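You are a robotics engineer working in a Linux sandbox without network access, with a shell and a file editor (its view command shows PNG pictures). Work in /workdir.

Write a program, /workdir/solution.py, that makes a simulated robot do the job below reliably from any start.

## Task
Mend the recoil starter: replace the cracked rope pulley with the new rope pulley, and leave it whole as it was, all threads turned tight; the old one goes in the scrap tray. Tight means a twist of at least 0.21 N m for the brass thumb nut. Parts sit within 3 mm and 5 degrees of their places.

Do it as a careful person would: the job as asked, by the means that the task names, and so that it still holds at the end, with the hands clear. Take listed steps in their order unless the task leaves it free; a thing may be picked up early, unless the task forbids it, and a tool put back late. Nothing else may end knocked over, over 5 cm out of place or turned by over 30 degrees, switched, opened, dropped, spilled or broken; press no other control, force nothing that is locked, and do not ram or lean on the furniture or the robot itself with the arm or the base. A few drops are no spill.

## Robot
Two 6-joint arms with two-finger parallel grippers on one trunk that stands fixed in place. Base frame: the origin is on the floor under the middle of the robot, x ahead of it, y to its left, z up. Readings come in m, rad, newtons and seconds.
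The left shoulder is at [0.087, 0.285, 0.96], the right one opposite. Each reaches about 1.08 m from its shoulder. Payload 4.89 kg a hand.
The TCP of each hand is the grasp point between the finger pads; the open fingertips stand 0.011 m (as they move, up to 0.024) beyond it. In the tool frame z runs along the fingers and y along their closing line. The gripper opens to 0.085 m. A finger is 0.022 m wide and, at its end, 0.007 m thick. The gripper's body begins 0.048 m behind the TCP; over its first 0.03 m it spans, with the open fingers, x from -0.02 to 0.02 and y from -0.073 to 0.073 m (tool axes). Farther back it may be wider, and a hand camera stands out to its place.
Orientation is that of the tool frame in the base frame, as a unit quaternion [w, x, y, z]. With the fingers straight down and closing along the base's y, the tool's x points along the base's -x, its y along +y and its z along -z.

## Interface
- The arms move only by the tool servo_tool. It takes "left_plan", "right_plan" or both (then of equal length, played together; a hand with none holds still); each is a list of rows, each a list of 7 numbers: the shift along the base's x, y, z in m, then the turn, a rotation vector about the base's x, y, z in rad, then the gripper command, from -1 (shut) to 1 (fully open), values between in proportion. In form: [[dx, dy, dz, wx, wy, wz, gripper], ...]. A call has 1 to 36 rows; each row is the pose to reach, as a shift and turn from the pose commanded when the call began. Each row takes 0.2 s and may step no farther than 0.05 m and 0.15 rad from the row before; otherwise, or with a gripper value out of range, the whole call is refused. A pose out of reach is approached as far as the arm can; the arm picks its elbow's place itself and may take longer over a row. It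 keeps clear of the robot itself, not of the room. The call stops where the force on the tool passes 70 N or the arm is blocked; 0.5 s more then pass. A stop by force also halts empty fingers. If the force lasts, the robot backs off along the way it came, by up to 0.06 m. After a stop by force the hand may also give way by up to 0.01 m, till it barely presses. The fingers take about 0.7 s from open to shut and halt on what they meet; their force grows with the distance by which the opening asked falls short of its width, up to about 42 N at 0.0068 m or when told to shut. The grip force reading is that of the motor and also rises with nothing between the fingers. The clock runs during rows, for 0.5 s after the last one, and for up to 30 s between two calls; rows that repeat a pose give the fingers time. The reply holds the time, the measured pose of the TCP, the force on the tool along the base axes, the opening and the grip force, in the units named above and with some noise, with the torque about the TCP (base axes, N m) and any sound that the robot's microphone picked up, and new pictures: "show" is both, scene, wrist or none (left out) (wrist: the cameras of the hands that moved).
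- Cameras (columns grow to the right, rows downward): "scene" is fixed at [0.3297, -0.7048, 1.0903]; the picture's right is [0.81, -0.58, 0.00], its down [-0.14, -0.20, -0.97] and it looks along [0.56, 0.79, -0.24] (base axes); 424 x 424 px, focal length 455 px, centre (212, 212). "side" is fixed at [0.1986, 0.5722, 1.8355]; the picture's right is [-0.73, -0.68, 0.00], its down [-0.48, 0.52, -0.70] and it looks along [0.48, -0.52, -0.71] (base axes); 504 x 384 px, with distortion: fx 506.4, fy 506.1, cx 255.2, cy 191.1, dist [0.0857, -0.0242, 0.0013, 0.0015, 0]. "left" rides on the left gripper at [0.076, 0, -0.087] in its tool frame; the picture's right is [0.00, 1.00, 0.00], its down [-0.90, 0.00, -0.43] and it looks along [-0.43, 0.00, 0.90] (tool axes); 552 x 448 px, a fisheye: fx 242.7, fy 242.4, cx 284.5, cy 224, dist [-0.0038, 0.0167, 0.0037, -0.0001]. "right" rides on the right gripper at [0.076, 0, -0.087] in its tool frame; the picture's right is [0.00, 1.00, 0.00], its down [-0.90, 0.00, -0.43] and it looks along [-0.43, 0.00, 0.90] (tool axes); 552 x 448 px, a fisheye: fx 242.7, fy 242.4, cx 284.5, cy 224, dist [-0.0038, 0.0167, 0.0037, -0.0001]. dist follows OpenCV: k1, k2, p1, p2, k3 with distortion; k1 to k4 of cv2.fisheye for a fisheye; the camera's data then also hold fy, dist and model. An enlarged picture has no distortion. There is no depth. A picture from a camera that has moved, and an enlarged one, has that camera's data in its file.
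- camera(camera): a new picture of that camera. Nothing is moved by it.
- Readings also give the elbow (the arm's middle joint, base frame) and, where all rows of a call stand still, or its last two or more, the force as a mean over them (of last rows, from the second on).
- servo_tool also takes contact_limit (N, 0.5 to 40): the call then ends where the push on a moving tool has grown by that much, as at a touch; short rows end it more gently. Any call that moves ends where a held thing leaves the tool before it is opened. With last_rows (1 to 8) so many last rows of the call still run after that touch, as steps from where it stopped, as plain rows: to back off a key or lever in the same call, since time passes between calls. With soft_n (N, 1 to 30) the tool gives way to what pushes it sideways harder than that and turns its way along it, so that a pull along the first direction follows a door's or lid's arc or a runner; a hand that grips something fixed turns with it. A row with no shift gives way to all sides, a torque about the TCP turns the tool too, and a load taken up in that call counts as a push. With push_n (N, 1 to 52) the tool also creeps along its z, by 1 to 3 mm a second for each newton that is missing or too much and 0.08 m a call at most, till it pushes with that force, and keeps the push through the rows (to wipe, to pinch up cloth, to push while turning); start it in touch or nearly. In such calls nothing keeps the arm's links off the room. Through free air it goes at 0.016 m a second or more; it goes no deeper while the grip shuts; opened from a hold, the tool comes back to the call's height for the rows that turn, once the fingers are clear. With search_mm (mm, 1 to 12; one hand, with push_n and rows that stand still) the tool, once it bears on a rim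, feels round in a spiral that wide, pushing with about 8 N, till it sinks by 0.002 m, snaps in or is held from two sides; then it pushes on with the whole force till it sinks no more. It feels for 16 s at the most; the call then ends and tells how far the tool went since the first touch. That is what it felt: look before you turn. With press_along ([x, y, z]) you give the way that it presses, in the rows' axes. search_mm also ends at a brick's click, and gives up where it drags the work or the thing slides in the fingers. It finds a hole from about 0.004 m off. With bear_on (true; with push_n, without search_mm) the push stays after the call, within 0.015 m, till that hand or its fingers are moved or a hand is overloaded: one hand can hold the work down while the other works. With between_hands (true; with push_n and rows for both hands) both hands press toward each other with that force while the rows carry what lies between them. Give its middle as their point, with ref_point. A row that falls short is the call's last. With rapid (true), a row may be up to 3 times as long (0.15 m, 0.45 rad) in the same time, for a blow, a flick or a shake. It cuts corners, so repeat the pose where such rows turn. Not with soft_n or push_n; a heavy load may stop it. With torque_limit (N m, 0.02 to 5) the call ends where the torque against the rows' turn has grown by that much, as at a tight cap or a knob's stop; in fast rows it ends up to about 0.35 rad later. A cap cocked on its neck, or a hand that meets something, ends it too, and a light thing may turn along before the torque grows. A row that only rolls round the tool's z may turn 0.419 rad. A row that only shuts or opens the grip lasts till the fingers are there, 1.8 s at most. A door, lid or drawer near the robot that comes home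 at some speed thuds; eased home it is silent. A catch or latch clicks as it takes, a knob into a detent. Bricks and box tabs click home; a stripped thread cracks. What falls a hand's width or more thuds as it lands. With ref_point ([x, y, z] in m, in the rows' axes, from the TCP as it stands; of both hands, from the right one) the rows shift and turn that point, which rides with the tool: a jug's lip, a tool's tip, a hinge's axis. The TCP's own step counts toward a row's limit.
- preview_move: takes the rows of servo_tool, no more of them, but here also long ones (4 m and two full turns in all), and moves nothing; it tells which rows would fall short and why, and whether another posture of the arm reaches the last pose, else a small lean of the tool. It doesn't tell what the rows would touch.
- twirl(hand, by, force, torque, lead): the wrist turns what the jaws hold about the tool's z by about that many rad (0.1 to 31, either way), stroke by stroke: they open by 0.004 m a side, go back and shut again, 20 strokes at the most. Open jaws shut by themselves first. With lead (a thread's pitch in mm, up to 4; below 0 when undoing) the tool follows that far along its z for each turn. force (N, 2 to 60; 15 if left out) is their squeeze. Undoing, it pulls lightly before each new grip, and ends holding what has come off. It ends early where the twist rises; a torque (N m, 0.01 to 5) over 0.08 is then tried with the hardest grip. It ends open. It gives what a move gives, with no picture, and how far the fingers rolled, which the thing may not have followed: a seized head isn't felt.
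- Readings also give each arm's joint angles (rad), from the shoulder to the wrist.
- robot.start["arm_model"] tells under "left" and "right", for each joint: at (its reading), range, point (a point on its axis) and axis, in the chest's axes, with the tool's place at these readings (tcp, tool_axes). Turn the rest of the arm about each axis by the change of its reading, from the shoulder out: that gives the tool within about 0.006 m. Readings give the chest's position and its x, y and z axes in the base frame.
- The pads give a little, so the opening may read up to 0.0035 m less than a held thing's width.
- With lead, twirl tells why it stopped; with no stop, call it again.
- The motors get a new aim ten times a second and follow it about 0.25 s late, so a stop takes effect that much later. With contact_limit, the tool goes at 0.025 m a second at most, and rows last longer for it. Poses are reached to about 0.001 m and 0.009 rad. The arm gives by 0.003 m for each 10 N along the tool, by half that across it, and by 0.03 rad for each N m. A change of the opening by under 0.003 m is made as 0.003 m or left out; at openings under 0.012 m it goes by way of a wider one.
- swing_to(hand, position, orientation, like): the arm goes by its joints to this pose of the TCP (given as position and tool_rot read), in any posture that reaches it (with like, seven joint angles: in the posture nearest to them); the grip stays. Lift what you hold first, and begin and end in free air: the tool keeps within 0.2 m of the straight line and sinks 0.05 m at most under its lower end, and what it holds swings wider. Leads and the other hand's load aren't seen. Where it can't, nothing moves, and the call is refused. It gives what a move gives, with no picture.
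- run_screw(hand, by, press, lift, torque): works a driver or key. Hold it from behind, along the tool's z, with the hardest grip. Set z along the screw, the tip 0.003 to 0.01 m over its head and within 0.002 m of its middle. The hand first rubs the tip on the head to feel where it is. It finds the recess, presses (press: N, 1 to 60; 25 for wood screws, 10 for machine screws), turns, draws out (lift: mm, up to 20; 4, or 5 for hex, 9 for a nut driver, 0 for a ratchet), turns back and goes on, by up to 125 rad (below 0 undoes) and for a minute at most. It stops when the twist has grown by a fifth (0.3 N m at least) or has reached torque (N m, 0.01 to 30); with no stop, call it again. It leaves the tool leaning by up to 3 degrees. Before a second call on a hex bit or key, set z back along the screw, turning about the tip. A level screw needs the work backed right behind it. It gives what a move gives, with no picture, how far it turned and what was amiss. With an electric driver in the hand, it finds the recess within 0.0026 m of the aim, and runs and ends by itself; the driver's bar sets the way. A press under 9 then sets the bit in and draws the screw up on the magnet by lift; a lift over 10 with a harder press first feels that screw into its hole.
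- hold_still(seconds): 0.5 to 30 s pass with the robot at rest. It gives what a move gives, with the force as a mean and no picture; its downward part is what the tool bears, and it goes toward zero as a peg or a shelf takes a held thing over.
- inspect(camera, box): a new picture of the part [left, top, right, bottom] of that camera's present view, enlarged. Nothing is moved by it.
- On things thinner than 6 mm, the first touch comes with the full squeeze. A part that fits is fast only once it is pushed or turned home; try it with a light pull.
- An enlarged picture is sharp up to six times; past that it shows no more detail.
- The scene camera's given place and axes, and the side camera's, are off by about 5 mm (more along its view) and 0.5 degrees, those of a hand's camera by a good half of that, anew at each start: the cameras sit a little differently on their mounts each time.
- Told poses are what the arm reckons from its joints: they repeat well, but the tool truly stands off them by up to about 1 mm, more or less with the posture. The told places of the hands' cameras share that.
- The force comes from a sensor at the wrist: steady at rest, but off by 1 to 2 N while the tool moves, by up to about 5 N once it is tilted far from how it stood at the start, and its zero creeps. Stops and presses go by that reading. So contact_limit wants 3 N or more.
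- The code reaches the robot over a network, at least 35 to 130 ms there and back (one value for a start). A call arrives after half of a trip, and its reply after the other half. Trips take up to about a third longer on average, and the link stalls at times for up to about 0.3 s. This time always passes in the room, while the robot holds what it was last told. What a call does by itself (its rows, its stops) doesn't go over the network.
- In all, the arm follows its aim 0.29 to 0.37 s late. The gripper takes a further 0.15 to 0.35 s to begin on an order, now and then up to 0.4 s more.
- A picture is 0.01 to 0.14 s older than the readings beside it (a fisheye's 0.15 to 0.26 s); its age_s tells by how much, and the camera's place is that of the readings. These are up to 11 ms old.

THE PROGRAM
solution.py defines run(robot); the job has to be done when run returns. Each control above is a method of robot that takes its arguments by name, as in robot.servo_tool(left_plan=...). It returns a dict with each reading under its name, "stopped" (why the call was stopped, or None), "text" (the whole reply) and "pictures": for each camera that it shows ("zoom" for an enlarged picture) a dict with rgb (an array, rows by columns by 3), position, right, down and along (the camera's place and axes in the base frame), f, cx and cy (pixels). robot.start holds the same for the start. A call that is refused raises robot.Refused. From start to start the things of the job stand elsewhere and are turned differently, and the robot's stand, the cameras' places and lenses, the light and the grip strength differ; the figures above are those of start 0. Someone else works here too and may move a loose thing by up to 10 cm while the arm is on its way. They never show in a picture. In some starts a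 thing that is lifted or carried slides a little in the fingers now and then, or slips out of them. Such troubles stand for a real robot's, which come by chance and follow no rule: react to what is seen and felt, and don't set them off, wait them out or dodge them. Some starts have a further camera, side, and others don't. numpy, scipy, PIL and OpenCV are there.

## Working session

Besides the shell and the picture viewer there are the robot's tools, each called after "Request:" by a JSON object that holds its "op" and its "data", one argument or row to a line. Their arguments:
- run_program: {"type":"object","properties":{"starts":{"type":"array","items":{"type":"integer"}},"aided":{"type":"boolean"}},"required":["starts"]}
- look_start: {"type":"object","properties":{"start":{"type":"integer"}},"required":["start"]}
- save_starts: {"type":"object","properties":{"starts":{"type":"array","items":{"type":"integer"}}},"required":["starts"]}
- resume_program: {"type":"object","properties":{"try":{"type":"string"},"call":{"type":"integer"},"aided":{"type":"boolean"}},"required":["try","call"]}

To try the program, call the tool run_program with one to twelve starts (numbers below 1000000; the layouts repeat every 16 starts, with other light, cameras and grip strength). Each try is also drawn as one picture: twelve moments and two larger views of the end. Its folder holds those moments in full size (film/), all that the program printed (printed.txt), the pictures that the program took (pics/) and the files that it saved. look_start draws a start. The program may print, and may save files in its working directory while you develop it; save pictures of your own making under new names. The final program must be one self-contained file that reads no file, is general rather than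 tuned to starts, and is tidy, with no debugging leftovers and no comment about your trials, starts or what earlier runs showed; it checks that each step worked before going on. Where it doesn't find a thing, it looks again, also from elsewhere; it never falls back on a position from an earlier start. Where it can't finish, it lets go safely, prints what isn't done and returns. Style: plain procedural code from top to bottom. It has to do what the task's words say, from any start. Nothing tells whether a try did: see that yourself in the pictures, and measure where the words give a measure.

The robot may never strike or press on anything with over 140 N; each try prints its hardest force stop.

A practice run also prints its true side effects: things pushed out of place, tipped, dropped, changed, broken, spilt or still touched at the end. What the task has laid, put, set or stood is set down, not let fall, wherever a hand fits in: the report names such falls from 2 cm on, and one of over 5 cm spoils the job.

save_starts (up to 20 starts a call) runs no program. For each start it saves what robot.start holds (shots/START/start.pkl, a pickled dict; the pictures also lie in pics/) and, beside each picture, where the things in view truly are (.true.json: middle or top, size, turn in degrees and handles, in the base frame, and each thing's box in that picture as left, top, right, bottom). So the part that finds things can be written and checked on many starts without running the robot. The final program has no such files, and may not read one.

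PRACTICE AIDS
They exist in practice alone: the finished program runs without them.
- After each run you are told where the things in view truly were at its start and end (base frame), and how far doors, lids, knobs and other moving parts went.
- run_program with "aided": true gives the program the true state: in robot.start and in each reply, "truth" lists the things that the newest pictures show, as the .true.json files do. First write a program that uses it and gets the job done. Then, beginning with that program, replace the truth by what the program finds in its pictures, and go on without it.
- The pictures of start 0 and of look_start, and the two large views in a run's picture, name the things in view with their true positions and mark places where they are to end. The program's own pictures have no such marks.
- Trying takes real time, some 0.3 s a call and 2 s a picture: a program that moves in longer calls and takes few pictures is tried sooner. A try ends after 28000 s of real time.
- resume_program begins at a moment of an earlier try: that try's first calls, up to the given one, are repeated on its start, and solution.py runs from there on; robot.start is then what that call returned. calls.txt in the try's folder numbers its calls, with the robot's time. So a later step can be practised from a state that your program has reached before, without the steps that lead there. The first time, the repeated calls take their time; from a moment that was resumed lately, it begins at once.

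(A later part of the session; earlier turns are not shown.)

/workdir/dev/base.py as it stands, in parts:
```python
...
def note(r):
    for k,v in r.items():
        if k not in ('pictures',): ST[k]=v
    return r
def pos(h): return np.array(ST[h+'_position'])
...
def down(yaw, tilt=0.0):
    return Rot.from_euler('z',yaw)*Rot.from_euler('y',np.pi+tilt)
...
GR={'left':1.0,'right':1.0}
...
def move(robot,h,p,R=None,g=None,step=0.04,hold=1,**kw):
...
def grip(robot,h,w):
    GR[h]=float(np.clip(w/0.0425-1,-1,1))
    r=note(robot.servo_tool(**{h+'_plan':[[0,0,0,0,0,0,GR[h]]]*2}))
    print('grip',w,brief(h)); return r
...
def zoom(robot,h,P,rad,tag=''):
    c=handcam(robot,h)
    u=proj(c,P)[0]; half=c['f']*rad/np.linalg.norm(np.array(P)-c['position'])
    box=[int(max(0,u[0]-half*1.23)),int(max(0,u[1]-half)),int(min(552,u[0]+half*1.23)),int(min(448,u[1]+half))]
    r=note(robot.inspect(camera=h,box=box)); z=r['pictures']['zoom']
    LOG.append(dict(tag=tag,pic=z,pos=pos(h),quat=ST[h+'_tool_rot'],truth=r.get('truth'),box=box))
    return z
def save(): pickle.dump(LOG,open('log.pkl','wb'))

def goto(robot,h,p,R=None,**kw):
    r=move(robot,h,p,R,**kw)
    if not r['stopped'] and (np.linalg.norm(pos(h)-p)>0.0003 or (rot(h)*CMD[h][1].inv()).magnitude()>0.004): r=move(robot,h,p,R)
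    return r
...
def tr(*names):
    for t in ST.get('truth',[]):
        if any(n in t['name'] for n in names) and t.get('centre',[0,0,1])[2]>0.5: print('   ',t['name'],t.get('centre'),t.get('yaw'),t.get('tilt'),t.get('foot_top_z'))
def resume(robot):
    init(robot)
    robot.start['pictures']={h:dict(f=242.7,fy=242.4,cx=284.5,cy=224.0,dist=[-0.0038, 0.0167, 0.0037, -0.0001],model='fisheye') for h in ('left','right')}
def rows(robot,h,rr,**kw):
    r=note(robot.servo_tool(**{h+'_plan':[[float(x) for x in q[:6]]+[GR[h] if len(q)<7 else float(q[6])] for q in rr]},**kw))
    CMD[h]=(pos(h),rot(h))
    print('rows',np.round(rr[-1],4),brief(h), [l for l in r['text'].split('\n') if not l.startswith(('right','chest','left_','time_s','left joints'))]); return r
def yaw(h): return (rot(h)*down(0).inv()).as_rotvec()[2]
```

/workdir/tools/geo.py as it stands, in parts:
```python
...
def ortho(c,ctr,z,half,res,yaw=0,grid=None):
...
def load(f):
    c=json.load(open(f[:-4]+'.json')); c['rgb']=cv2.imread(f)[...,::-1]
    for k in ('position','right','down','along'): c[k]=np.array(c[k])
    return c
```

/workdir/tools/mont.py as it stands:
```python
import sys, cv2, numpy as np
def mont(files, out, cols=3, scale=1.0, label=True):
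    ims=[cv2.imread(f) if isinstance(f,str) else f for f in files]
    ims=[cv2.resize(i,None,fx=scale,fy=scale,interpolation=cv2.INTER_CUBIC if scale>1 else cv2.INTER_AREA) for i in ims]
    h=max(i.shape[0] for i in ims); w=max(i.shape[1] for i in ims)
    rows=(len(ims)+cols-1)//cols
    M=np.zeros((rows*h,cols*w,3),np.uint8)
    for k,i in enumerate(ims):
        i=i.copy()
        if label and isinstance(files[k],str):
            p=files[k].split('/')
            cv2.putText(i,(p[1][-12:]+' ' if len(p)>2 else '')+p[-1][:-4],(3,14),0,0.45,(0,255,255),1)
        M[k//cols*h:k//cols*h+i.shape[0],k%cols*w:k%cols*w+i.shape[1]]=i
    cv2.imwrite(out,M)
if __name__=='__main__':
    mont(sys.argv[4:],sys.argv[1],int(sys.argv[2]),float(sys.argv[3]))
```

View /workdir/tmp/a.png

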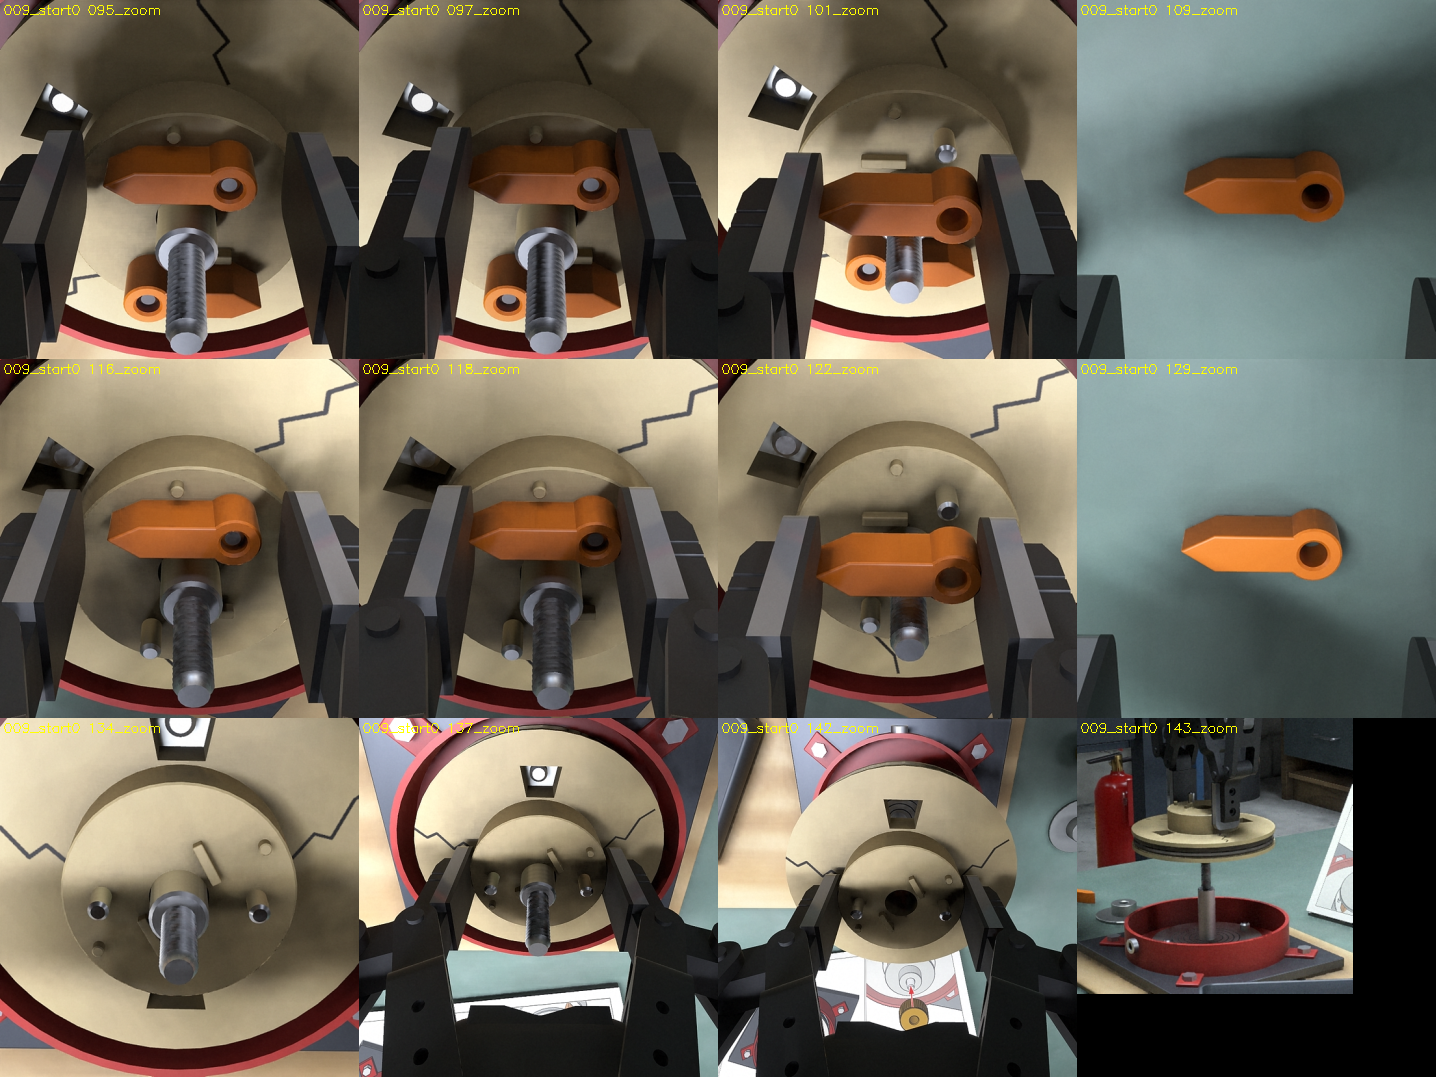

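```bash
cd /workdir; cat > dev/e3.py <<'EOF'
def sink(robot,h,xy,z,lim=6):
    return move(robot,h,[*xy,z],contact_limit=lim,step=0.002,hold=2)
def run(robot):
    resume(robot); GR['left']=0.05/0.0425-1
    h='left'; c=np.array([0.8553,0.1397,0.83])
    t=np.array([0.806,-0.07])
    move(robot,h,[*t,0.885]); move(robot,h,[*t,0.80]); sink(robot,h,t,0.78,3); tr('cracked')
    z=pos(h)[2]
    grip(robot,h,0.075); move(robot,h,[*t,0.87],hold=2)
    zoom(robot,h,[*t,0.77],0.11)
    move(robot,h,[*t,0.885]); move(robot,h,[c[0],c[1],0.885],hold=2); zoom(robot,h,[c[0],c[1],0.78],0.075)
    move(robot,h,[c[0],c[1],0.885],down(np.radians(90)),hold=2); zoom(robot,h,[c[0],c[1],0.78],0.075)
    move(robot,h,[*t,0.885],down(0)); goto(robot,h,[*t,z]); grip(robot,h,0.05)
    move(robot,h,[*t,0.885]); move(robot,h,[c[0],c[1],0.885],down(np.radians(1))); q=c[:2]+[0.0015,0]
    goto(robot,h,[*q,0.855]); tr('cracked'); sink(robot,h,q,0.803); zoom(robot,h,[c[0],c[1],0.797],0.05); tr('cracked')
    grip(robot,h,0.075); move(robot,h,[c[0],c[1],0.87],hold=2); zoom(robot,h,[c[0],c[1],0.797],0.04); tr('cracked','housing')
    grip(robot,h,0.044)
    for sgn,yw,pk,off in ((1,-62,[0.7999,0.3601],[0.001,0]),(-1,118,[0.8603,0.3804],[0,0.0015])):
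        a=np.radians(28); m=c[:2]+sgn*(np.array([0,0.019])-0.0104*np.array([np.cos(a),np.sin(a)]))+off
        move(robot,h,[*pk,0.87],down(np.radians(yw/4))); goto(robot,h,[*pk,0.7662]); grip(robot,h,0.029)
        move(robot,h,[*pk,0.865]); move(robot,h,[*m,0.865],down(np.radians(yw)))
        goto(robot,h,[*m,0.836]); sink(robot,h,m,0.820); zoom(robot,h,[*m,0.803],0.03); tr('pawl')
        grip(robot,h,0.044); move(robot,h,[*m,0.87],hold=2);  zoom(robot,h,[*m,0.803],0.03); tr('pawl')
    pk=[0.8701,0.3101]
    move(robot,h,[*pk,0.87],down(0)); goto(robot,h,[*pk,0.7687]); grip(robot,h,0.018)
    move(robot,h,[*pk,0.875]); q=c[:2]+[0.001,0.001]; move(robot,h,[*q,0.875]); goto(robot,h,[*q,0.865]); sink(robot,h,q,0.834); tr('plate')
    grip(robot,h,0.044); move(robot,h,[*q,0.88],hold=2); zoom(robot,h,[*q,0.815],0.035); tr('plate')
    pk=[0.7999,0.3003]
    move(robot,h,[*pk,0.88],down(0)); goto(robot,h,[*pk,0.7665]); grip(robot,h,0.022)
    move(robot,h,[*pk,0.875]); q=c[:2]; move(robot,h,[*q,0.875],down(2.7)); goto(robot,h,[*q,0.862]); zoom(robot,h,[*q,0.84],0.035); tr('nut')
    save()
EOF
cat dev/base.py dev/e3.py > solution.py; tail -1 runs/009_start0/calls.txt
```

```text
131 349.6 s preview_move
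```

Request:
{"op": "resume_program", "data": {
  "try": "runs/009_start0",
  "call": 125,
  "aided": true
}}

```text
start 0: the program ran to its end; ended at 462 s after 71 calls; force stops 0; side effects: rs nut is still touched; picture: runs/010_start0/film.png
truly, at the start (base frame, m): new rope pulley middle [0.928, -0.298, 0.766], turned -67.0 degrees; pawl middle [0.864, 0.126, 0.802], turned 28.0 degrees; pawl middle [0.846, 0.154, 0.802], turned -152.0 degrees; friction plate middle [0.855, 0.14, 0.816], turned -90.0 degrees; brass thumb nut middle [0.855, 0.14, 0.83], turned -90.0 degrees; cracked rope pulley middle [0.855, 0.14, 0.786], turned -90.0 degrees; scrap top [0.806, -0.07, 0.75], turned 59.0 degrees; scrap tray middle [0.806, -0.07, 0.759], turned 59.0 degrees; starter housing middle [0.855, 0.14, 0.789], turned -90.0 degrees
truly, at the end (base frame, m): new rope pulley middle [0.928, -0.298, 0.766], turned -67.0 degrees; pawl middle [0.865, 0.127, 0.802], turned 28.0 degrees; pawl middle [0.846, 0.151, 0.805], turned -159.0 degrees; friction plate middle [0.855, 0.14, 0.82], turned -89.0 degrees; brass thumb nut middle [0.855, 0.14, 0.844], turned 74.0 degrees; cracked rope pulley middle [0.855, 0.14, 0.786], turned -89.0 degrees; scrap top [0.806, -0.07, 0.75], turned 59.0 degrees; starter housing middle [0.855, 0.14, 0.789], turned -90.0 degrees; starter board middle [0.855, -0.06, 0.743], turned -90.0 degrees; scrap tray middle [0.806, -0.07, 0.759], turned 59.0 degrees; recoil starter leaflet middle [1.138, 0.017, 0.873], turned -80.0 degrees
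.1 p=[0.87, 0.3095, 0.7688] yaw=0.34 F=[-0.4, 0.3, -0.1] T=[-0.04, -0.05, 0.01] w=0.0435 gf=0.2 stop=None
move [0.8701 0.3101 0.7687] t=432.2 p=[0.87, 0.3098, 0.7688] yaw=-0.23 F=[0.4, 0.5, 0.4] T=[-0.07, 0.07, 0.02] w=0.0435 gf=0.1 stop=None
grip 0.018 t=434.6 p=[0.8709, 0.3105, 0.7687] yaw=-0.23 F=[0.0, 0.3, 0.0] T=[-0.03, 0.0, 0.01] w=0.024 gf=32.2 stop=None
move [0.8701 0.3101 0.875 ] t=436.2 p=[0.8694, 0.3098, 0.8747] yaw=0.23 F=[0.5, 0.0, -0.5] T=[-0.01, 0.07, 0.01] w=0.024 gf=32.0 stop=None
move [0.8563 0.1407 0.875 ] t=438.1 p=[0.8561, 0.1407, 0.8746] yaw=-0.23 F=[0.4, 0.8, -0.5] T=[-0.12, 0.07, 0.02] w=0.024 gf=32.5 stop=None
move [0.8563 0.1407 0.865 ] t=439.3 p=[0.8565, 0.141, 0.8652] yaw=0.11 F=[0.6, 0.1, -0.6] T=[-0.02, 0.08, 0.02] w=0.024 gf=33.0 stop=None
move [0.8563 0.1407 0.865 ] t=440.4 p=[0.8565, 0.1411, 0.8652] yaw=0.11 F=[0.3, 0.2, -0.4] T=[-0.03, 0.05, 0.02] w=0.024 gf=32.8 stop=None
move [0.8563 0.1407 0.834 ] t=444.1 p=[0.8565, 0.1398, 0.8426] yaw=0.11 F=[0.5, 0.4, 1.8] T=[-0.15, 0.07, 0.01] w=0.024 gf=32.6 stop=stopped in row 15 (left hand): the force
    friction plate [0.855, 0.14, 0.821] -90.0 0 [0.814, 0.828]
grip 0.044 t=445.8 p=[0.8566, 0.1398, 0.8427] yaw=0.11 F=[0.1, 1.1, 0.8] T=[-0.16, 0.02, 0.01] w=0.0442 gf=0.1 stop=None
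move [0.8563 0.1407 0.88  ] t=447.2 p=[0.8559, 0.1409, 0.8801] yaw=0.11 F=[-0.2, -0.3, 0.0] T=[0.04, -0.02, 0.0] w=0.0442 gf=0.0 stop=None
    friction plate [0.855, 0.14, 0.82] -89.0 7 [0.81, 0.83]
move [0.7999 0.3003 0.88  ] t=449.2 p=[0.7998, 0.3008, 0.8794] yaw=-0.23 F=[0.4, 0.3, 0.4] T=[-0.05, 0.06, 0.0] w=0.0442 gf=0.1 stop=None
move [0.7999 0.3003 0.7665] t=451.0 p=[0.7999, 0.3004, 0.7667] yaw=0.00 F=[0.6, 1.0, 0.9] T=[-0.16, 0.09, 0.03] w=0.0442 gf=0.0 stop=None
grip 0.022 t=453.2 p=[0.7998, 0.3004, 0.7666] yaw=0.11 F=[1.0, 1.2, 0.9] T=[-0.16, 0.13, 0.02] w=0.0275 gf=24.6 stop=None
move [0.7999 0.3003 0.875 ] t=454.8 p=[0.7999, 0.3004, 0.8754] yaw=0.11 F=[0.6, 0.4, 0.3] T=[-0.06, 0.1, 0.0] w=0.0275 gf=24.3 stop=None
move [0.8553 0.1397 0.875 ] t=459.7 p=[0.8557, 0.1395, 0.8743] yaw=154.46 F=[0.2, -0.3, 0.1] T=[0.02, 0.05, 0.03] w=0.0275 gf=24.2 stop=None
move [0.8553 0.1397 0.862 ] t=460.9 p=[0.8549, 0.1395, 0.8618] yaw=154.93 F=[-0.5, 0.6, 0.1] T=[-0.09, -0.06, 0.02] w=0.0275 gf=24.2 stop=None
move [0.8553 0.1397 0.862 ] t=462.0 p=[0.8547, 0.1398, 0.8628] yaw=154.34 F=[0.1, 0.6, 0.2] T=[-0.07, 0.02, 0.03] w=0.0275 gf=24.3 stop=None
    brass thumb nut [0.855, 0.14, 0.844] 74.0 0 [0.836, 0.851]
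```

```bash
cd /workdir; R=$(ls -d runs/* | tail -1); cut -c1-250 $R/printed.txt | grep -v "^move.*stop=None"; python3 tools/mont.py tmp/a.png 4 0.65 $(ls $R/pics/*zoom.png | tail -11); tail -1 $R/calls.txt
```

```text
move [ 0.806 -0.07   0.78 ] t=355.0 p=[0.8065, -0.0701, 0.7903] yaw=-0.11 F=[-0.1, 0.2, 0.9] T=[-0.07, 0.0, 0.01] w=0.0579 gf=40.9 stop=stopped in row 7 (left hand): the force 
    cracked rope pulley [0.806, -0.069, 0.77] -91.0 0 [0.75, 0.79]
grip 0.075 t=356.5 p=[0.8065, -0.0701, 0.7903] yaw=-0.11 F=[0.0, 0.4, 0.4] T=[-0.07, 0.02, 0.01] w=0.0752 gf=0.1 stop=None
grip 0.05 t=373.7 p=[0.806, -0.0705, 0.7902] yaw=0.23 F=[-0.6, 0.0, 2.0] T=[0.13, 0.02, 0.05] w=0.0579 gf=41.1 stop=None
    cracked rope pulley [0.857, 0.141, 0.834] -90.0 0 [0.814, 0.855]
move [0.8568 0.1397 0.803 ] t=381.6 p=[0.8564, 0.1397, 0.8483] yaw=1.26 F=[-0.9, 0.2, -1.3] T=[-0.11, 0.0, 0.02] w=0.0579 gf=41.1 stop=stopped in row 7 (left hand): the force 
    cracked rope pulley [0.857, 0.14, 0.828] -90.0 1 [0.807, 0.849]
grip 0.075 t=383.4 p=[0.8565, 0.1397, 0.8485] yaw=1.26 F=[-0.3, 0.6, -0.7] T=[-0.09, -0.03, 0.02] w=0.0752 gf=0.0 stop=None
    cracked rope pulley [0.856, 0.14, 0.786] -90.0 0 [0.766, 0.806]
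    starter housing [0.855, 0.14, 0.789] -90.0 0 [0.746, 0.832]
grip 0.044 t=386.6 p=[0.856, 0.1398, 0.8699] yaw=1.26 F=[0.9, 0.2, 0.4] T=[-0.04, 0.14, 0.01] w=0.0442 gf=0.1 stop=None
grip 0.029 t=393.1 p=[0.7997, 0.3605, 0.7652] yaw=-15.63 F=[0.4, 0.1, 1.0] T=[-0.02, 0.08, 0.02] w=0.0326 gf=20.2 stop=None
move [0.8471 0.1538 0.82  ] t=400.9 p=[0.8479, 0.1536, 0.8314] yaw=-62.10 F=[-0.4, 0.1, 1.3] T=[-0.01, -0.04, 0.02] w=0.0326 gf=20.6 stop=stopped in row 6 (left hand): the force 
    pawl [0.86, 0.381, 0.745] -61.0 0 [0.74, 0.751]
    pawl [0.848, 0.153, 0.811] -152.0 0 [0.806, 0.817]
grip 0.044 t=402.5 p=[0.8478, 0.1536, 0.8313] yaw=-61.69 F=[-0.1, 0.0, 0.3] T=[0.0, -0.01, 0.02] w=0.0435 gf=0.0 stop=None
    pawl [0.86, 0.381, 0.745] -61.0 0 [0.74, 0.751]
    pawl [0.847, 0.151, 0.805] -159.0 47 [0.794, 0.816]
grip 0.029 t=412.2 p=[0.8609, 0.3805, 0.7661] yaw=29.91 F=[-0.1, 0.6, 0.8] T=[-0.07, -0.01, 0.0] w=0.0326 gf=20.5 stop=None
move [0.8645 0.1271 0.82  ] t=422.2 p=[0.8647, 0.1265, 0.8232] yaw=118.25 F=[-0.5, -0.2, 1.1] T=[-0.11, -0.04, 0.02] w=0.0326 gf=19.9 stop=stopped in row 11 (left hand): the force
    pawl [0.865, 0.127, 0.803] 28.0 0 [0.797, 0.808]
    pawl [0.846, 0.151, 0.805] -159.0 51 [0.794, 0.816]
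grip 0.044 t=424.0 p=[0.8647, 0.1265, 0.8233] yaw=118.25 F=[-0.3, 0.4, 0.3] T=[-0.06, -0.03, 0.02] w=0.0435 gf=0.2 stop=None
    pawl [0.865, 0.127, 0.802] 28.0 0 [0.797, 0.808]
    pawl [0.846, 0.151, 0.805] -159.0 51 [0.794, 0.816]
grip 0.018 t=434.6 p=[0.8709, 0.3105, 0.7687] yaw=-0.23 F=[0.0, 0.3, 0.0] T=[-0.03, 0.0, 0.01] w=0.024 gf=32.2 stop=None
move [0.8563 0.1407 0.834 ] t=444.1 p=[0.8565, 0.1398, 0.8426] yaw=0.11 F=[0.5, 0.4, 1.8] T=[-0.15, 0.07, 0.01] w=0.024 gf=32.6 stop=stopped in row 15 (left hand): the force
    friction plate [0.855, 0.14, 0.821] -90.0 0 [0.814, 0.828]
grip 0.044 t=445.8 p=[0.8566, 0.1398, 0.8427] yaw=0.11 F=[0.1, 1.1, 0.8] T=[-0.16, 0.02, 0.01] w=0.0442 gf=0.1 stop=None
    friction plate [0.855, 0.14, 0.82] -89.0 7 [0.81, 0.83]
grip 0.022 t=453.2 p=[0.7998, 0.3004, 0.7666] yaw=0.11 F=[1.0, 1.2, 0.9] T=[-0.16, 0.13, 0.02] w=0.0275 gf=24.6 stop=None
    brass thumb nut [0.855, 0.14, 0.844] 74.0 0 [0.836, 0.851]
196 462.1 s inspect
```

View /workdir/tmp/a.png

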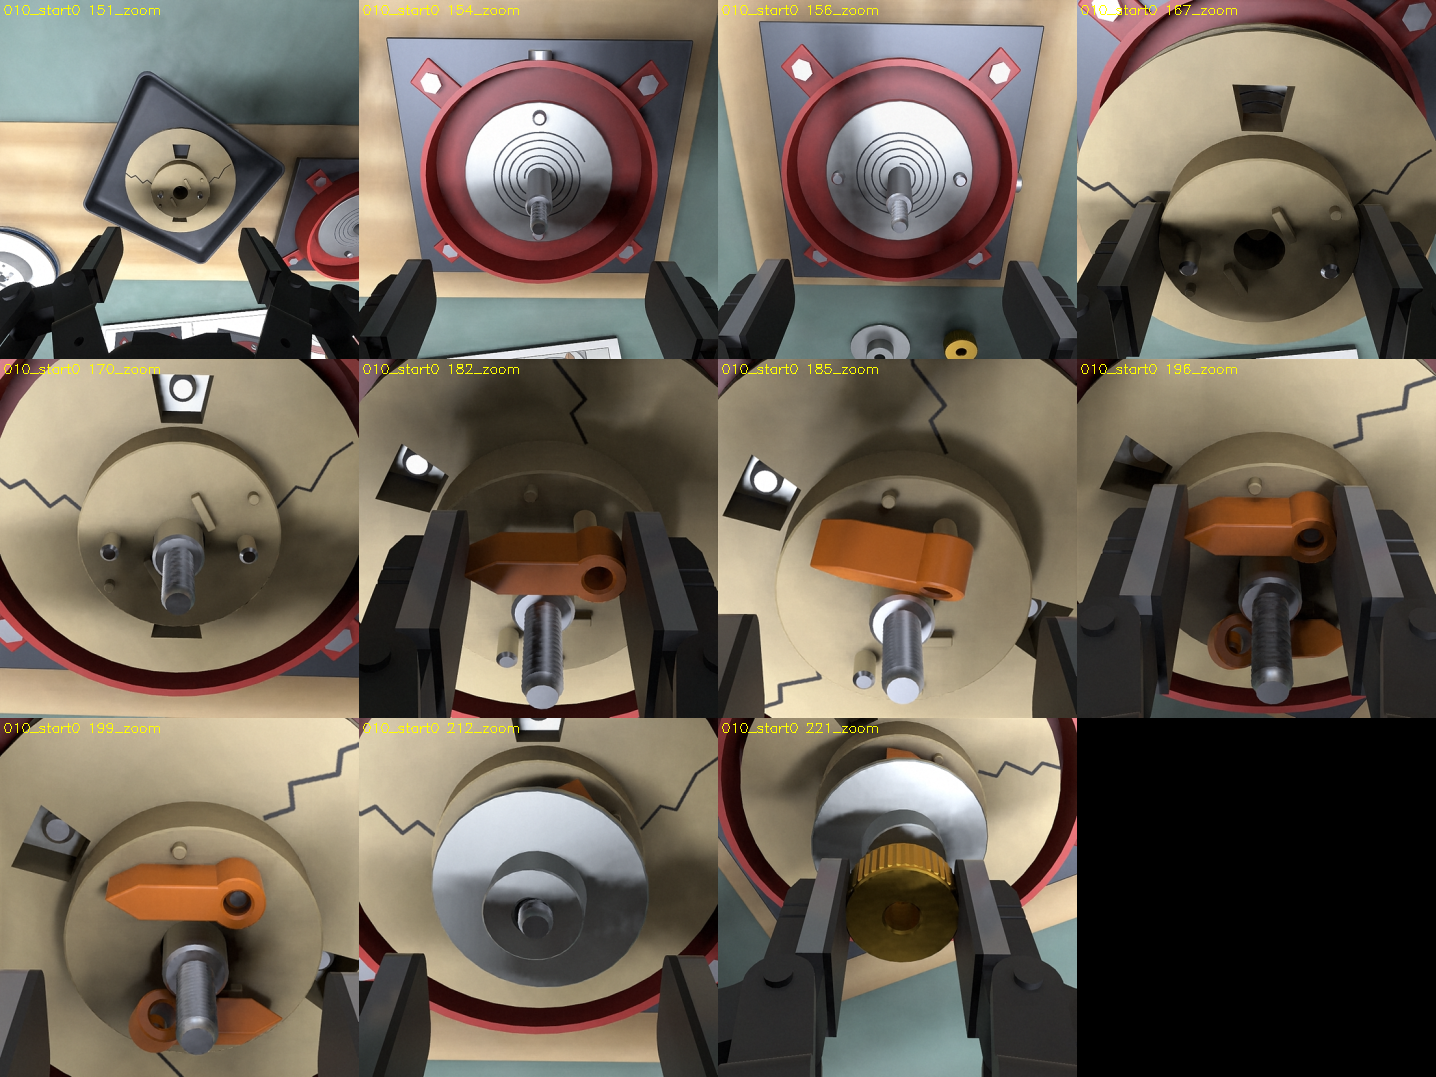

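```bash
cd /workdir; cat > dev/e3.py <<'EOF'
def sink(robot,h,xy,z,lim=6):
    return move(robot,h,[*xy,z],contact_limit=lim,step=0.002,hold=2)
def turn(robot,h,a,lead=0.0,rate=0.41,**kw):
    n=int(np.ceil(abs(a)/rate))
    return rows(robot,h,[[0,0,lead*a/2/np.pi*k/n,0,0,a*k/n] for k in range(1,n+1)],**kw)
def run(robot):
    resume(robot); GR['left']=0.022/0.0425-1
    h='left'; c=np.array([0.8553,0.1397,0.83])
    goto(robot,h,[c[0],c[1],0.863],down(2.7))
    sink(robot,h,c[:2],0.85,3); tr('nut')
    rows(robot,h,[[0,0,-0.001,0,0,0]]*2)
    for k in range(5):
        turn(robot,h,-1.1,0.00125,torque_limit=0.15)
    r=note(robot.inspect(camera='left',box=[200,180,370,330])); tr('nut')
    rows(robot,h,[[0,0,0.002,0,0,0]]*3)
    rows(robot,h,[[0,0,-0.001,0,0,0]]*3)
    for s in range(7):
        grip(robot,h,0.036); turn(robot,h,2.7-(yaw(h) if yaw(h)<2.5 else yaw(h)-2*np.pi) if s==0 else 5.5); grip(robot,h,0.022)
        r=turn(robot,h,-5.5,0.00125,torque_limit=0.1)
        if r['stopped']: break
    r=note(robot.inspect(camera='left',box=[200,180,370,330])); tr('nut','housing')
    grip(robot,h,0.036); turn(robot,h,2.0-yaw(h)); grip(robot,h,0.0)
    for k in range(24):
        r=rows(robot,h,[[0,0,0,0,0,-0.03]]*3)
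    r=note(robot.inspect(camera='left',box=[200,180,370,330])); tr('nut','housing')
    save()
EOF
cat dev/base.py dev/e3.py > solution.py
```

```text
(no output)
```

Request:
{"op": "resume_program", "data": {
  "try": "runs/007_start0",
  "call": 36,
  "aided": true
}}

```text
start 0: the program ran to its end; ended at 348 s after 65 calls; force stops 0; side effects: rs nut is still touched; picture: runs/011_start0/film.png
truly, at the start (base frame, m): new rope pulley middle [0.928, -0.298, 0.766], turned -67.0 degrees; pawl middle [0.864, 0.126, 0.802], turned 28.0 degrees; pawl middle [0.846, 0.154, 0.802], turned -152.0 degrees; friction plate middle [0.855, 0.14, 0.816], turned -90.0 degrees; brass thumb nut middle [0.855, 0.14, 0.83], turned -90.0 degrees; cracked rope pulley middle [0.855, 0.14, 0.786], turned -90.0 degrees; scrap top [0.806, -0.07, 0.75], turned 59.0 degrees; scrap tray middle [0.806, -0.07, 0.759], turned 59.0 degrees; starter housing middle [0.855, 0.14, 0.789], turned -90.0 degrees
truly, at the end (base frame, m): new rope pulley middle [0.928, -0.298, 0.766], turned -68.0 degrees; pawl middle [0.865, 0.126, 0.802], turned 28.0 degrees; friction plate middle [0.856, 0.14, 0.816], turned -90.0 degrees; brass thumb nut middle [0.856, 0.14, 0.83], turned 52.0 degrees; cracked rope pulley middle [0.856, 0.14, 0.786], turned -90.0 degrees; scrap top [0.806, -0.07, 0.75], turned 59.0 degrees; starter housing middle [0.856, 0.14, 0.789], turned -90.0 degrees; starter board middle [0.855, -0.06, 0.743], turned -90.0 degrees; scrap tray middle [0.806, -0.07, 0.759], turned 59.0 degrees; recoil starter leaflet middle [1.138, 0.017, 0.873], turned -80.0 degrees
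0.    0.    0.    0.    0.   -0.03] t=329.6 p=[0.8555, 0.1396, 0.8499] yaw=98.11 F=[-0.3, 0.3, 1.0] T=[-0.02, 0.22, 0.45] w=0.0272 gf=42.0 stop=None []
rows [ 0.    0.    0.    0.    0.   -0.03] t=330.9 p=[0.8555, 0.1397, 0.8499] yaw=96.65 F=[0.7, 0.2, 0.5] T=[-0.06, -0.08, 0.53] w=0.0272 gf=42.3 stop=None []
rows [ 0.    0.    0.    0.    0.   -0.03] t=332.2 p=[0.8555, 0.1398, 0.8499] yaw=94.94 F=[-1.4, 0.6, 1.9] T=[-0.06, -0.12, 0.45] w=0.0272 gf=41.7 stop=None []
rows [ 0.    0.    0.    0.    0.   -0.03] t=333.6 p=[0.8555, 0.1398, 0.8499] yaw=93.00 F=[-0.7, -0.1, 1.3] T=[0.03, -0.04, 0.43] w=0.0275 gf=41.6 stop=None []
rows [ 0.    0.    0.    0.    0.   -0.03] t=334.9 p=[0.8556, 0.1399, 0.8498] yaw=91.13 F=[1.5, -0.2, 0.2] T=[0.04, 0.03, 0.42] w=0.0275 gf=42.1 stop=None []
rows [ 0.    0.    0.    0.    0.   -0.03] t=336.3 p=[0.8556, 0.1399, 0.8498] yaw=89.68 F=[-1.4, 1.2, 1.5] T=[-0.15, 0.03, 0.37] w=0.0275 gf=41.4 stop=None []
rows [ 0.    0.    0.    0.    0.   -0.03] t=337.6 p=[0.8556, 0.1395, 0.8498] yaw=87.73 F=[-0.6, 1.1, 0.3] T=[-0.12, -0.3, 0.33] w=0.0282 gf=41.2 stop=None []
rows [ 0.    0.    0.    0.    0.   -0.03] t=338.9 p=[0.8556, 0.1396, 0.8498] yaw=86.19 F=[0.7, 0.6, 0.3] T=[-0.08, -0.06, 0.33] w=0.0282 gf=41.8 stop=None []
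rows [ 0.    0.    0.    0.    0.   -0.03] t=340.3 p=[0.8556, 0.1396, 0.8498] yaw=84.16 F=[0.8, -0.1, 0.8] T=[-0.01, -0.13, 0.34] w=0.0282 gf=41.6 stop=None []
rows [ 0.    0.    0.    0.    0.   -0.03] t=341.6 p=[0.8556, 0.1396, 0.8498] yaw=82.46 F=[-0.5, 0.4, 1.3] T=[-0.07, -0.04, 0.27] w=0.0282 gf=41.9 stop=None []
rows [ 0.    0.    0.    0.    0.   -0.03] t=343.0 p=[0.8556, 0.1397, 0.8498] yaw=80.76 F=[-0.7, 0.0, 1.6] T=[0.01, 0.12, 0.25] w=0.0282 gf=41.8 stop=None []
rows [ 0.    0.    0.    0.    0.   -0.03] t=344.4 p=[0.8556, 0.1397, 0.8498] yaw=78.97 F=[0.2, 0.7, 1.5] T=[-0.08, 0.14, 0.22] w=0.0282 gf=41.6 stop=None []
rows [ 0.    0.    0.    0.    0.   -0.03] t=345.7 p=[0.8557, 0.1398, 0.8498] yaw=77.18 F=[-1.1, 0.1, 1.0] T=[0.0, -0.13, 0.21] w=0.0282 gf=41.8 stop=None []
rows [ 0.    0.    0.    0.    0.   -0.03] t=347.0 p=[0.8557, 0.1398, 0.8498] yaw=75.37 F=[0.0, 0.3, 0.0] T=[-0.05, 0.12, 0.16] w=0.0275 gf=41.7 stop=None []
rows [ 0.    0.    0.    0.    0.   -0.03] t=348.4 p=[0.8556, 0.1396, 0.8498] yaw=73.49 F=[2.6, 2.0, 0.4] T=[0.0, 0.02, 0.14] w=0.0275 gf=41.9 stop=None []
    brass thumb nut [0.856, 0.14, 0.83] 52.0 0 [0.823, 0.838]
    starter housing [0.856, 0.14, 0.789] -90.0 0 [0.746, 0.832]
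```

```bash
cd /workdir; R=$(ls -d runs/* | tail -1); cut -c1-250 $R/printed.txt | sed 's/^rows \[[^]]*\]/rows/'
```

```text
move [0.8553 0.1397 0.863 ] t=229.9 p=[0.8546, 0.1401, 0.8638] yaw=155.04 F=[0.4, 0.1, -0.4] T=[-0.03, 0.07, 0.0] w=0.0275 gf=23.0 stop=None
move [0.8553 0.1397 0.863 ] t=231.0 p=[0.8557, 0.1394, 0.8623] yaw=154.46 F=[-0.5, 0.3, -0.1] T=[-0.05, -0.06, 0.0] w=0.0275 gf=22.9 stop=None
move [0.8553 0.1397 0.85  ] t=232.7 p=[0.8553, 0.1388, 0.8571] yaw=154.46 F=[0.0, -0.4, 1.1] T=[-0.06, 0.03, 0.01] w=0.0272 gf=22.2 stop=stopped in row 5 (left hand): the force 
    brass thumb nut [0.855, 0.14, 0.838] 78.0 0 [0.83, 0.845]
rows t=233.8 p=[0.8554, 0.1388, 0.8571] yaw=154.46 F=[-2.6, -1.8, 3.0] T=[-0.09, -0.02, 0.01] w=0.0272 gf=22.6 stop=None []
rows t=235.2 p=[0.8551, 0.1387, 0.8568] yaw=91.94 F=[-2.9, -1.4, 3.2] T=[-0.08, -0.02, 0.05] w=0.0272 gf=22.7 stop=None []
rows t=236.6 p=[0.8548, 0.1389, 0.8566] yaw=28.96 F=[-1.7, -2.2, 2.7] T=[-0.07, 0.12, 0.04] w=0.0272 gf=22.5 stop=None []
rows t=237.9 p=[0.8549, 0.1394, 0.8563] yaw=-34.44 F=[-2.1, -1.7, 2.5] T=[-0.02, 0.03, 0.04] w=0.0272 gf=22.1 stop=None []
rows t=239.3 p=[0.8553, 0.1395, 0.8561] yaw=-97.29 F=[-2.3, -1.4, 2.1] T=[-0.1, 0.0, 0.04] w=0.0272 gf=22.3 stop=None []
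rows t=240.6 p=[0.8557, 0.1393, 0.8559] yaw=-160.42 F=[0.6, -0.3, 3.4] T=[-0.07, 0.06, 0.03] w=0.0272 gf=21.7 stop=None []
    brass thumb nut [0.855, 0.14, 0.837] 123.0 0 [0.829, 0.844]
rows t=242.1 p=[0.8557, 0.1393, 0.8559] yaw=-160.30 F=[-0.8, -2.2, 0.2] T=[-0.1, 0.03, 0.0] w=0.0272 gf=22.0 stop=None []
rows t=243.4 p=[0.8557, 0.1393, 0.8559] yaw=-160.30 F=[0.6, 0.1, 1.3] T=[-0.12, 0.1, -0.03] w=0.0272 gf=22.4 stop=None []
grip 0.036 t=244.7 p=[0.8557, 0.1393, 0.8558] yaw=-160.30 F=[0.6, 0.6, 1.0] T=[-0.08, 0.09, 0.0] w=0.0365 gf=0.0 stop=None
rows t=248.3 p=[0.856, 0.1398, 0.8563] yaw=154.46 F=[0.2, 0.5, 0.3] T=[-0.07, 0.04, 0.01] w=0.0365 gf=0.1 stop=None []
grip 0.022 t=250.5 p=[0.8557, 0.1387, 0.8561] yaw=154.35 F=[-1.5, -1.5, 0.9] T=[-0.09, 0.06, 0.01] w=0.0282 gf=24.9 stop=None
rows t=255.2 p=[0.8557, 0.1394, 0.8552] yaw=-160.55 F=[0.3, 0.1, 0.3] T=[-0.09, 0.01, 0.04] w=0.0282 gf=24.2 stop=None []
grip 0.036 t=256.8 p=[0.8557, 0.1394, 0.8552] yaw=-160.55 F=[0.2, 0.6, 0.3] T=[-0.09, 0.03, 0.01] w=0.0358 gf=0.1 stop=None
rows t=260.3 p=[0.8556, 0.1395, 0.8551] yaw=154.46 F=[0.3, 1.1, 0.6] T=[-0.16, 0.04, 0.02] w=0.0358 gf=0.0 stop=None []
grip 0.022 t=261.9 p=[0.8555, 0.1392, 0.8552] yaw=154.46 F=[-1.1, -1.0, 0.8] T=[-0.34, 0.18, 0.01] w=0.0272 gf=23.7 stop=None
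rows t=265.8 p=[0.8554, 0.1392, 0.8541] yaw=-160.42 F=[-0.5, 0.5, 0.3] T=[-0.13, -0.1, 0.03] w=0.0272 gf=24.9 stop=None []
grip 0.036 t=267.3 p=[0.8553, 0.1392, 0.8541] yaw=-160.55 F=[-0.7, 1.3, -0.1] T=[-0.18, -0.09, 0.02] w=0.0365 gf=0.0 stop=None
rows t=271.0 p=[0.8554, 0.1396, 0.854] yaw=154.82 F=[0.3, 0.4, 0.5] T=[-0.07, 0.05, 0.02] w=0.0365 gf=0.0 stop=None []
grip 0.022 t=273.4 p=[0.8552, 0.1392, 0.8541] yaw=154.71 F=[-1.9, -2.3, 0.7] T=[-0.2, 0.09, 0.01] w=0.0282 gf=24.6 stop=None
rows t=277.3 p=[0.8554, 0.1394, 0.8529] yaw=-160.42 F=[-0.4, 0.0, 0.2] T=[-0.09, -0.01, 0.04] w=0.0282 gf=25.3 stop=None []
grip 0.036 t=278.9 p=[0.8554, 0.1394, 0.8529] yaw=-160.42 F=[-0.2, 0.5, 0.2] T=[-0.08, -0.01, 0.01] w=0.0358 gf=0.0 stop=None
rows t=282.4 p=[0.8555, 0.1398, 0.8529] yaw=154.82 F=[-0.1, 0.5, 0.4] T=[-0.08, 0.0, 0.01] w=0.0358 gf=0.1 stop=None []
grip 0.022 t=283.9 p=[0.8554, 0.1394, 0.853] yaw=154.82 F=[0.3, -0.1, 0.4] T=[-0.2, 0.13, -0.01] w=0.0272 gf=24.5 stop=None
rows t=288.3 p=[0.8554, 0.1394, 0.8519] yaw=-160.42 F=[0.0, 0.1, 0.4] T=[-0.06, 0.03, 0.04] w=0.0272 gf=24.6 stop=None []
grip 0.036 t=289.9 p=[0.8558, 0.1399, 0.8521] yaw=-160.42 F=[0.2, 0.6, 0.1] T=[-0.07, 0.02, 0.01] w=0.0365 gf=0.0 stop=None
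rows t=293.4 p=[0.8558, 0.14, 0.8515] yaw=154.59 F=[0.4, -0.1, 0.1] T=[0.01, 0.07, 0.01] w=0.0365 gf=0.1 stop=None []
grip 0.022 t=295.6 p=[0.8554, 0.1394, 0.8516] yaw=154.59 F=[0.2, -0.3, -0.3] T=[-0.13, 0.11, 0.01] w=0.0282 gf=25.0 stop=None
rows t=299.2 p=[0.8555, 0.1395, 0.8506] yaw=-160.55 F=[0.3, 0.3, 0.6] T=[-0.05, 0.04, 0.02] w=0.0282 gf=25.0 stop=None []
grip 0.036 t=300.7 p=[0.8555, 0.1395, 0.8506] yaw=-160.55 F=[0.5, 0.7, 0.5] T=[-0.1, 0.08, 0.01] w=0.0358 gf=0.0 stop=None
rows t=304.2 p=[0.8556, 0.1396, 0.8507] yaw=154.71 F=[-0.4, 0.4, 0.2] T=[-0.05, -0.04, 0.01] w=0.0358 gf=0.0 stop=None []
grip 0.022 t=306.0 p=[0.8555, 0.1395, 0.8508] yaw=154.71 F=[-0.6, 0.4, 0.2] T=[-0.1, -0.06, 0.0] w=0.0272 gf=24.7 stop=None
rows t=309.8 p=[0.8554, 0.1394, 0.8498] yaw=-128.05 F=[-0.6, 0.8, 0.6] T=[-0.13, -0.03, -0.08] w=0.0269 gf=25.1 stop=stopped in row 14 (left hand): the torqu ['stopped in row 14 (left hand): the torqu
    brass thumb nut [0.856, 0.14, 0.83] 70.0 0 [0.823, 0.838]
    starter housing [0.856, 0.14, 0.789] -90.0 0 [0.746, 0.832]
grip 0.036 t=311.4 p=[0.8555, 0.1394, 0.8498] yaw=-122.61 F=[0.0, 0.3, 0.6] T=[-0.05, 0.01, 0.01] w=0.0365 gf=0.0 stop=None
rows t=314.4 p=[0.8553, 0.1395, 0.8498] yaw=114.59 F=[0.7, 0.4, 0.5] T=[-0.06, 0.12, 0.01] w=0.0365 gf=0.1 stop=None []
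grip 0.0 t=316.1 p=[0.8555, 0.1396, 0.8499] yaw=114.75 F=[1.6, 0.5, 0.3] T=[-0.04, 0.03, 0.03] w=0.0272 gf=41.7 stop=None
rows t=317.4 p=[0.8555, 0.1396, 0.8499] yaw=113.26 F=[0.5, 0.4, 0.6] T=[-0.04, 0.06, 0.15] w=0.0272 gf=41.9 stop=None []
rows t=318.8 p=[0.8555, 0.1396, 0.8499] yaw=111.35 F=[0.4, 0.8, 0.5] T=[-0.1, 0.07, 0.14] w=0.0272 gf=41.6 stop=None []
rows t=320.1 p=[0.8555, 0.1396, 0.8499] yaw=109.63 F=[0.3, 0.2, -0.2] T=[-0.02, 0.02, 0.16] w=0.0272 gf=41.5 stop=None []
rows t=321.5 p=[0.8555, 0.1396, 0.8499] yaw=108.07 F=[-0.2, 0.3, 0.7] T=[-0.07, -0.02, 0.19] w=0.0272 gf=41.7 stop=None []
rows t=322.8 p=[0.8555, 0.1396, 0.8499] yaw=106.42 F=[1.6, 0.5, -0.1] T=[-0.1, 0.11, 0.19] w=0.0272 gf=42.1 stop=None []
rows t=324.1 p=[0.8555, 0.1396, 0.8499] yaw=104.79 F=[-0.9, 0.0, 1.0] T=[-0.02, -0.11, 0.25] w=0.0272 gf=42.2 stop=None []
rows t=325.5 p=[0.8555, 0.1396, 0.8499] yaw=103.23 F=[-1.2, -0.3, 0.9] T=[0.01, -0.16, 0.3] w=0.0272 gf=41.8 stop=None []
rows t=326.8 p=[0.8555, 0.1396, 0.8499] yaw=101.45 F=[1.1, -0.1, 0.7] T=[0.0, 0.11, 0.39] w=0.0272 gf=42.0 stop=None []
rows t=328.2 p=[0.8555, 0.1396, 0.8499] yaw=99.98 F=[-0.5, 0.1, 1.1] T=[-0.01, 0.03, 0.42] w=0.0272 gf=41.8 stop=None []
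rows t=329.6 p=[0.8555, 0.1396, 0.8499] yaw=98.11 F=[-0.3, 0.3, 1.0] T=[-0.02, 0.22, 0.45] w=0.0272 gf=42.0 stop=None []
rows t=330.9 p=[0.8555, 0.1397, 0.8499] yaw=96.65 F=[0.7, 0.2, 0.5] T=[-0.06, -0.08, 0.53] w=0.0272 gf=42.3 stop=None []
rows t=332.2 p=[0.8555, 0.1398, 0.8499] yaw=94.94 F=[-1.4, 0.6, 1.9] T=[-0.06, -0.12, 0.45] w=0.0272 gf=41.7 stop=None []
rows t=333.6 p=[0.8555, 0.1398, 0.8499] yaw=93.00 F=[-0.7, -0.1, 1.3] T=[0.03, -0.04, 0.43] w=0.0275 gf=41.6 stop=None []
rows t=334.9 p=[0.8556, 0.1399, 0.8498] yaw=91.13 F=[1.5, -0.2, 0.2] T=[0.04, 0.03, 0.42] w=0.0275 gf=42.1 stop=None []
rows t=336.3 p=[0.8556, 0.1399, 0.8498] yaw=89.68 F=[-1.4, 1.2, 1.5] T=[-0.15, 0.03, 0.37] w=0.0275 gf=41.4 stop=None []
rows t=337.6 p=[0.8556, 0.1395, 0.8498] yaw=87.73 F=[-0.6, 1.1, 0.3] T=[-0.12, -0.3, 0.33] w=0.0282 gf=41.2 stop=None []
rows t=338.9 p=[0.8556, 0.1396, 0.8498] yaw=86.19 F=[0.7, 0.6, 0.3] T=[-0.08, -0.06, 0.33] w=0.0282 gf=41.8 stop=None []
rows t=340.3 p=[0.8556, 0.1396, 0.8498] yaw=84.16 F=[0.8, -0.1, 0.8] T=[-0.01, -0.13, 0.34] w=0.0282 gf=41.6 stop=None []
rows t=341.6 p=[0.8556, 0.1396, 0.8498] yaw=82.46 F=[-0.5, 0.4, 1.3] T=[-0.07, -0.04, 0.27] w=0.0282 gf=41.9 stop=None []
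rows t=343.0 p=[0.8556, 0.1397, 0.8498] yaw=80.76 F=[-0.7, 0.0, 1.6] T=[0.01, 0.12, 0.25] w=0.0282 gf=41.8 stop=None []
rows t=344.4 p=[0.8556, 0.1397, 0.8498] yaw=78.97 F=[0.2, 0.7, 1.5] T=[-0.08, 0.14, 0.22] w=0.0282 gf=41.6 stop=None []
rows t=345.7 p=[0.8557, 0.1398, 0.8498] yaw=77.18 F=[-1.1, 0.1, 1.0] T=[0.0, -0.13, 0.21] w=0.0282 gf=41.8 stop=None []
rows t=347.0 p=[0.8557, 0.1398, 0.8498] yaw=75.37 F=[0.0, 0.3, 0.0] T=[-0.05, 0.12, 0.16] w=0.0275 gf=41.7 stop=None []
rows t=348.4 p=[0.8556, 0.1396, 0.8498] yaw=73.49 F=[2.6, 2.0, 0.4] T=[0.0, 0.02, 0.14] w=0.0275 gf=41.9 stop=None []
    brass thumb nut [0.856, 0.14, 0.83] 52.0 0 [0.823, 0.838]
    starter housing [0.856, 0.14, 0.789] -90.0 0 [0.746, 0.832]
```

```bash
cd /workdir; python3 - <<'EOF'
import sys; sys.path.insert(0,'tools')
from geo import *
from mont import mont
ims=[]
for i in (0,2,4,7,9,15):
    for h in ('left','right'):
        c=load(f'shots/{i}/pics/000_{h}.png')
        a=ortho(c,[0.85,0.0],0.743,0.75,0.003,yaw=-np.pi/2,grid=0.1)[110:360]
        cv2.putText(a,f'{i} {h}',(3,14),0,0.5,(0,255,255),1)
        ims.append(a)
mont(ims,'tmp/a.png',2)
EOF
```

```text
(no output)
```

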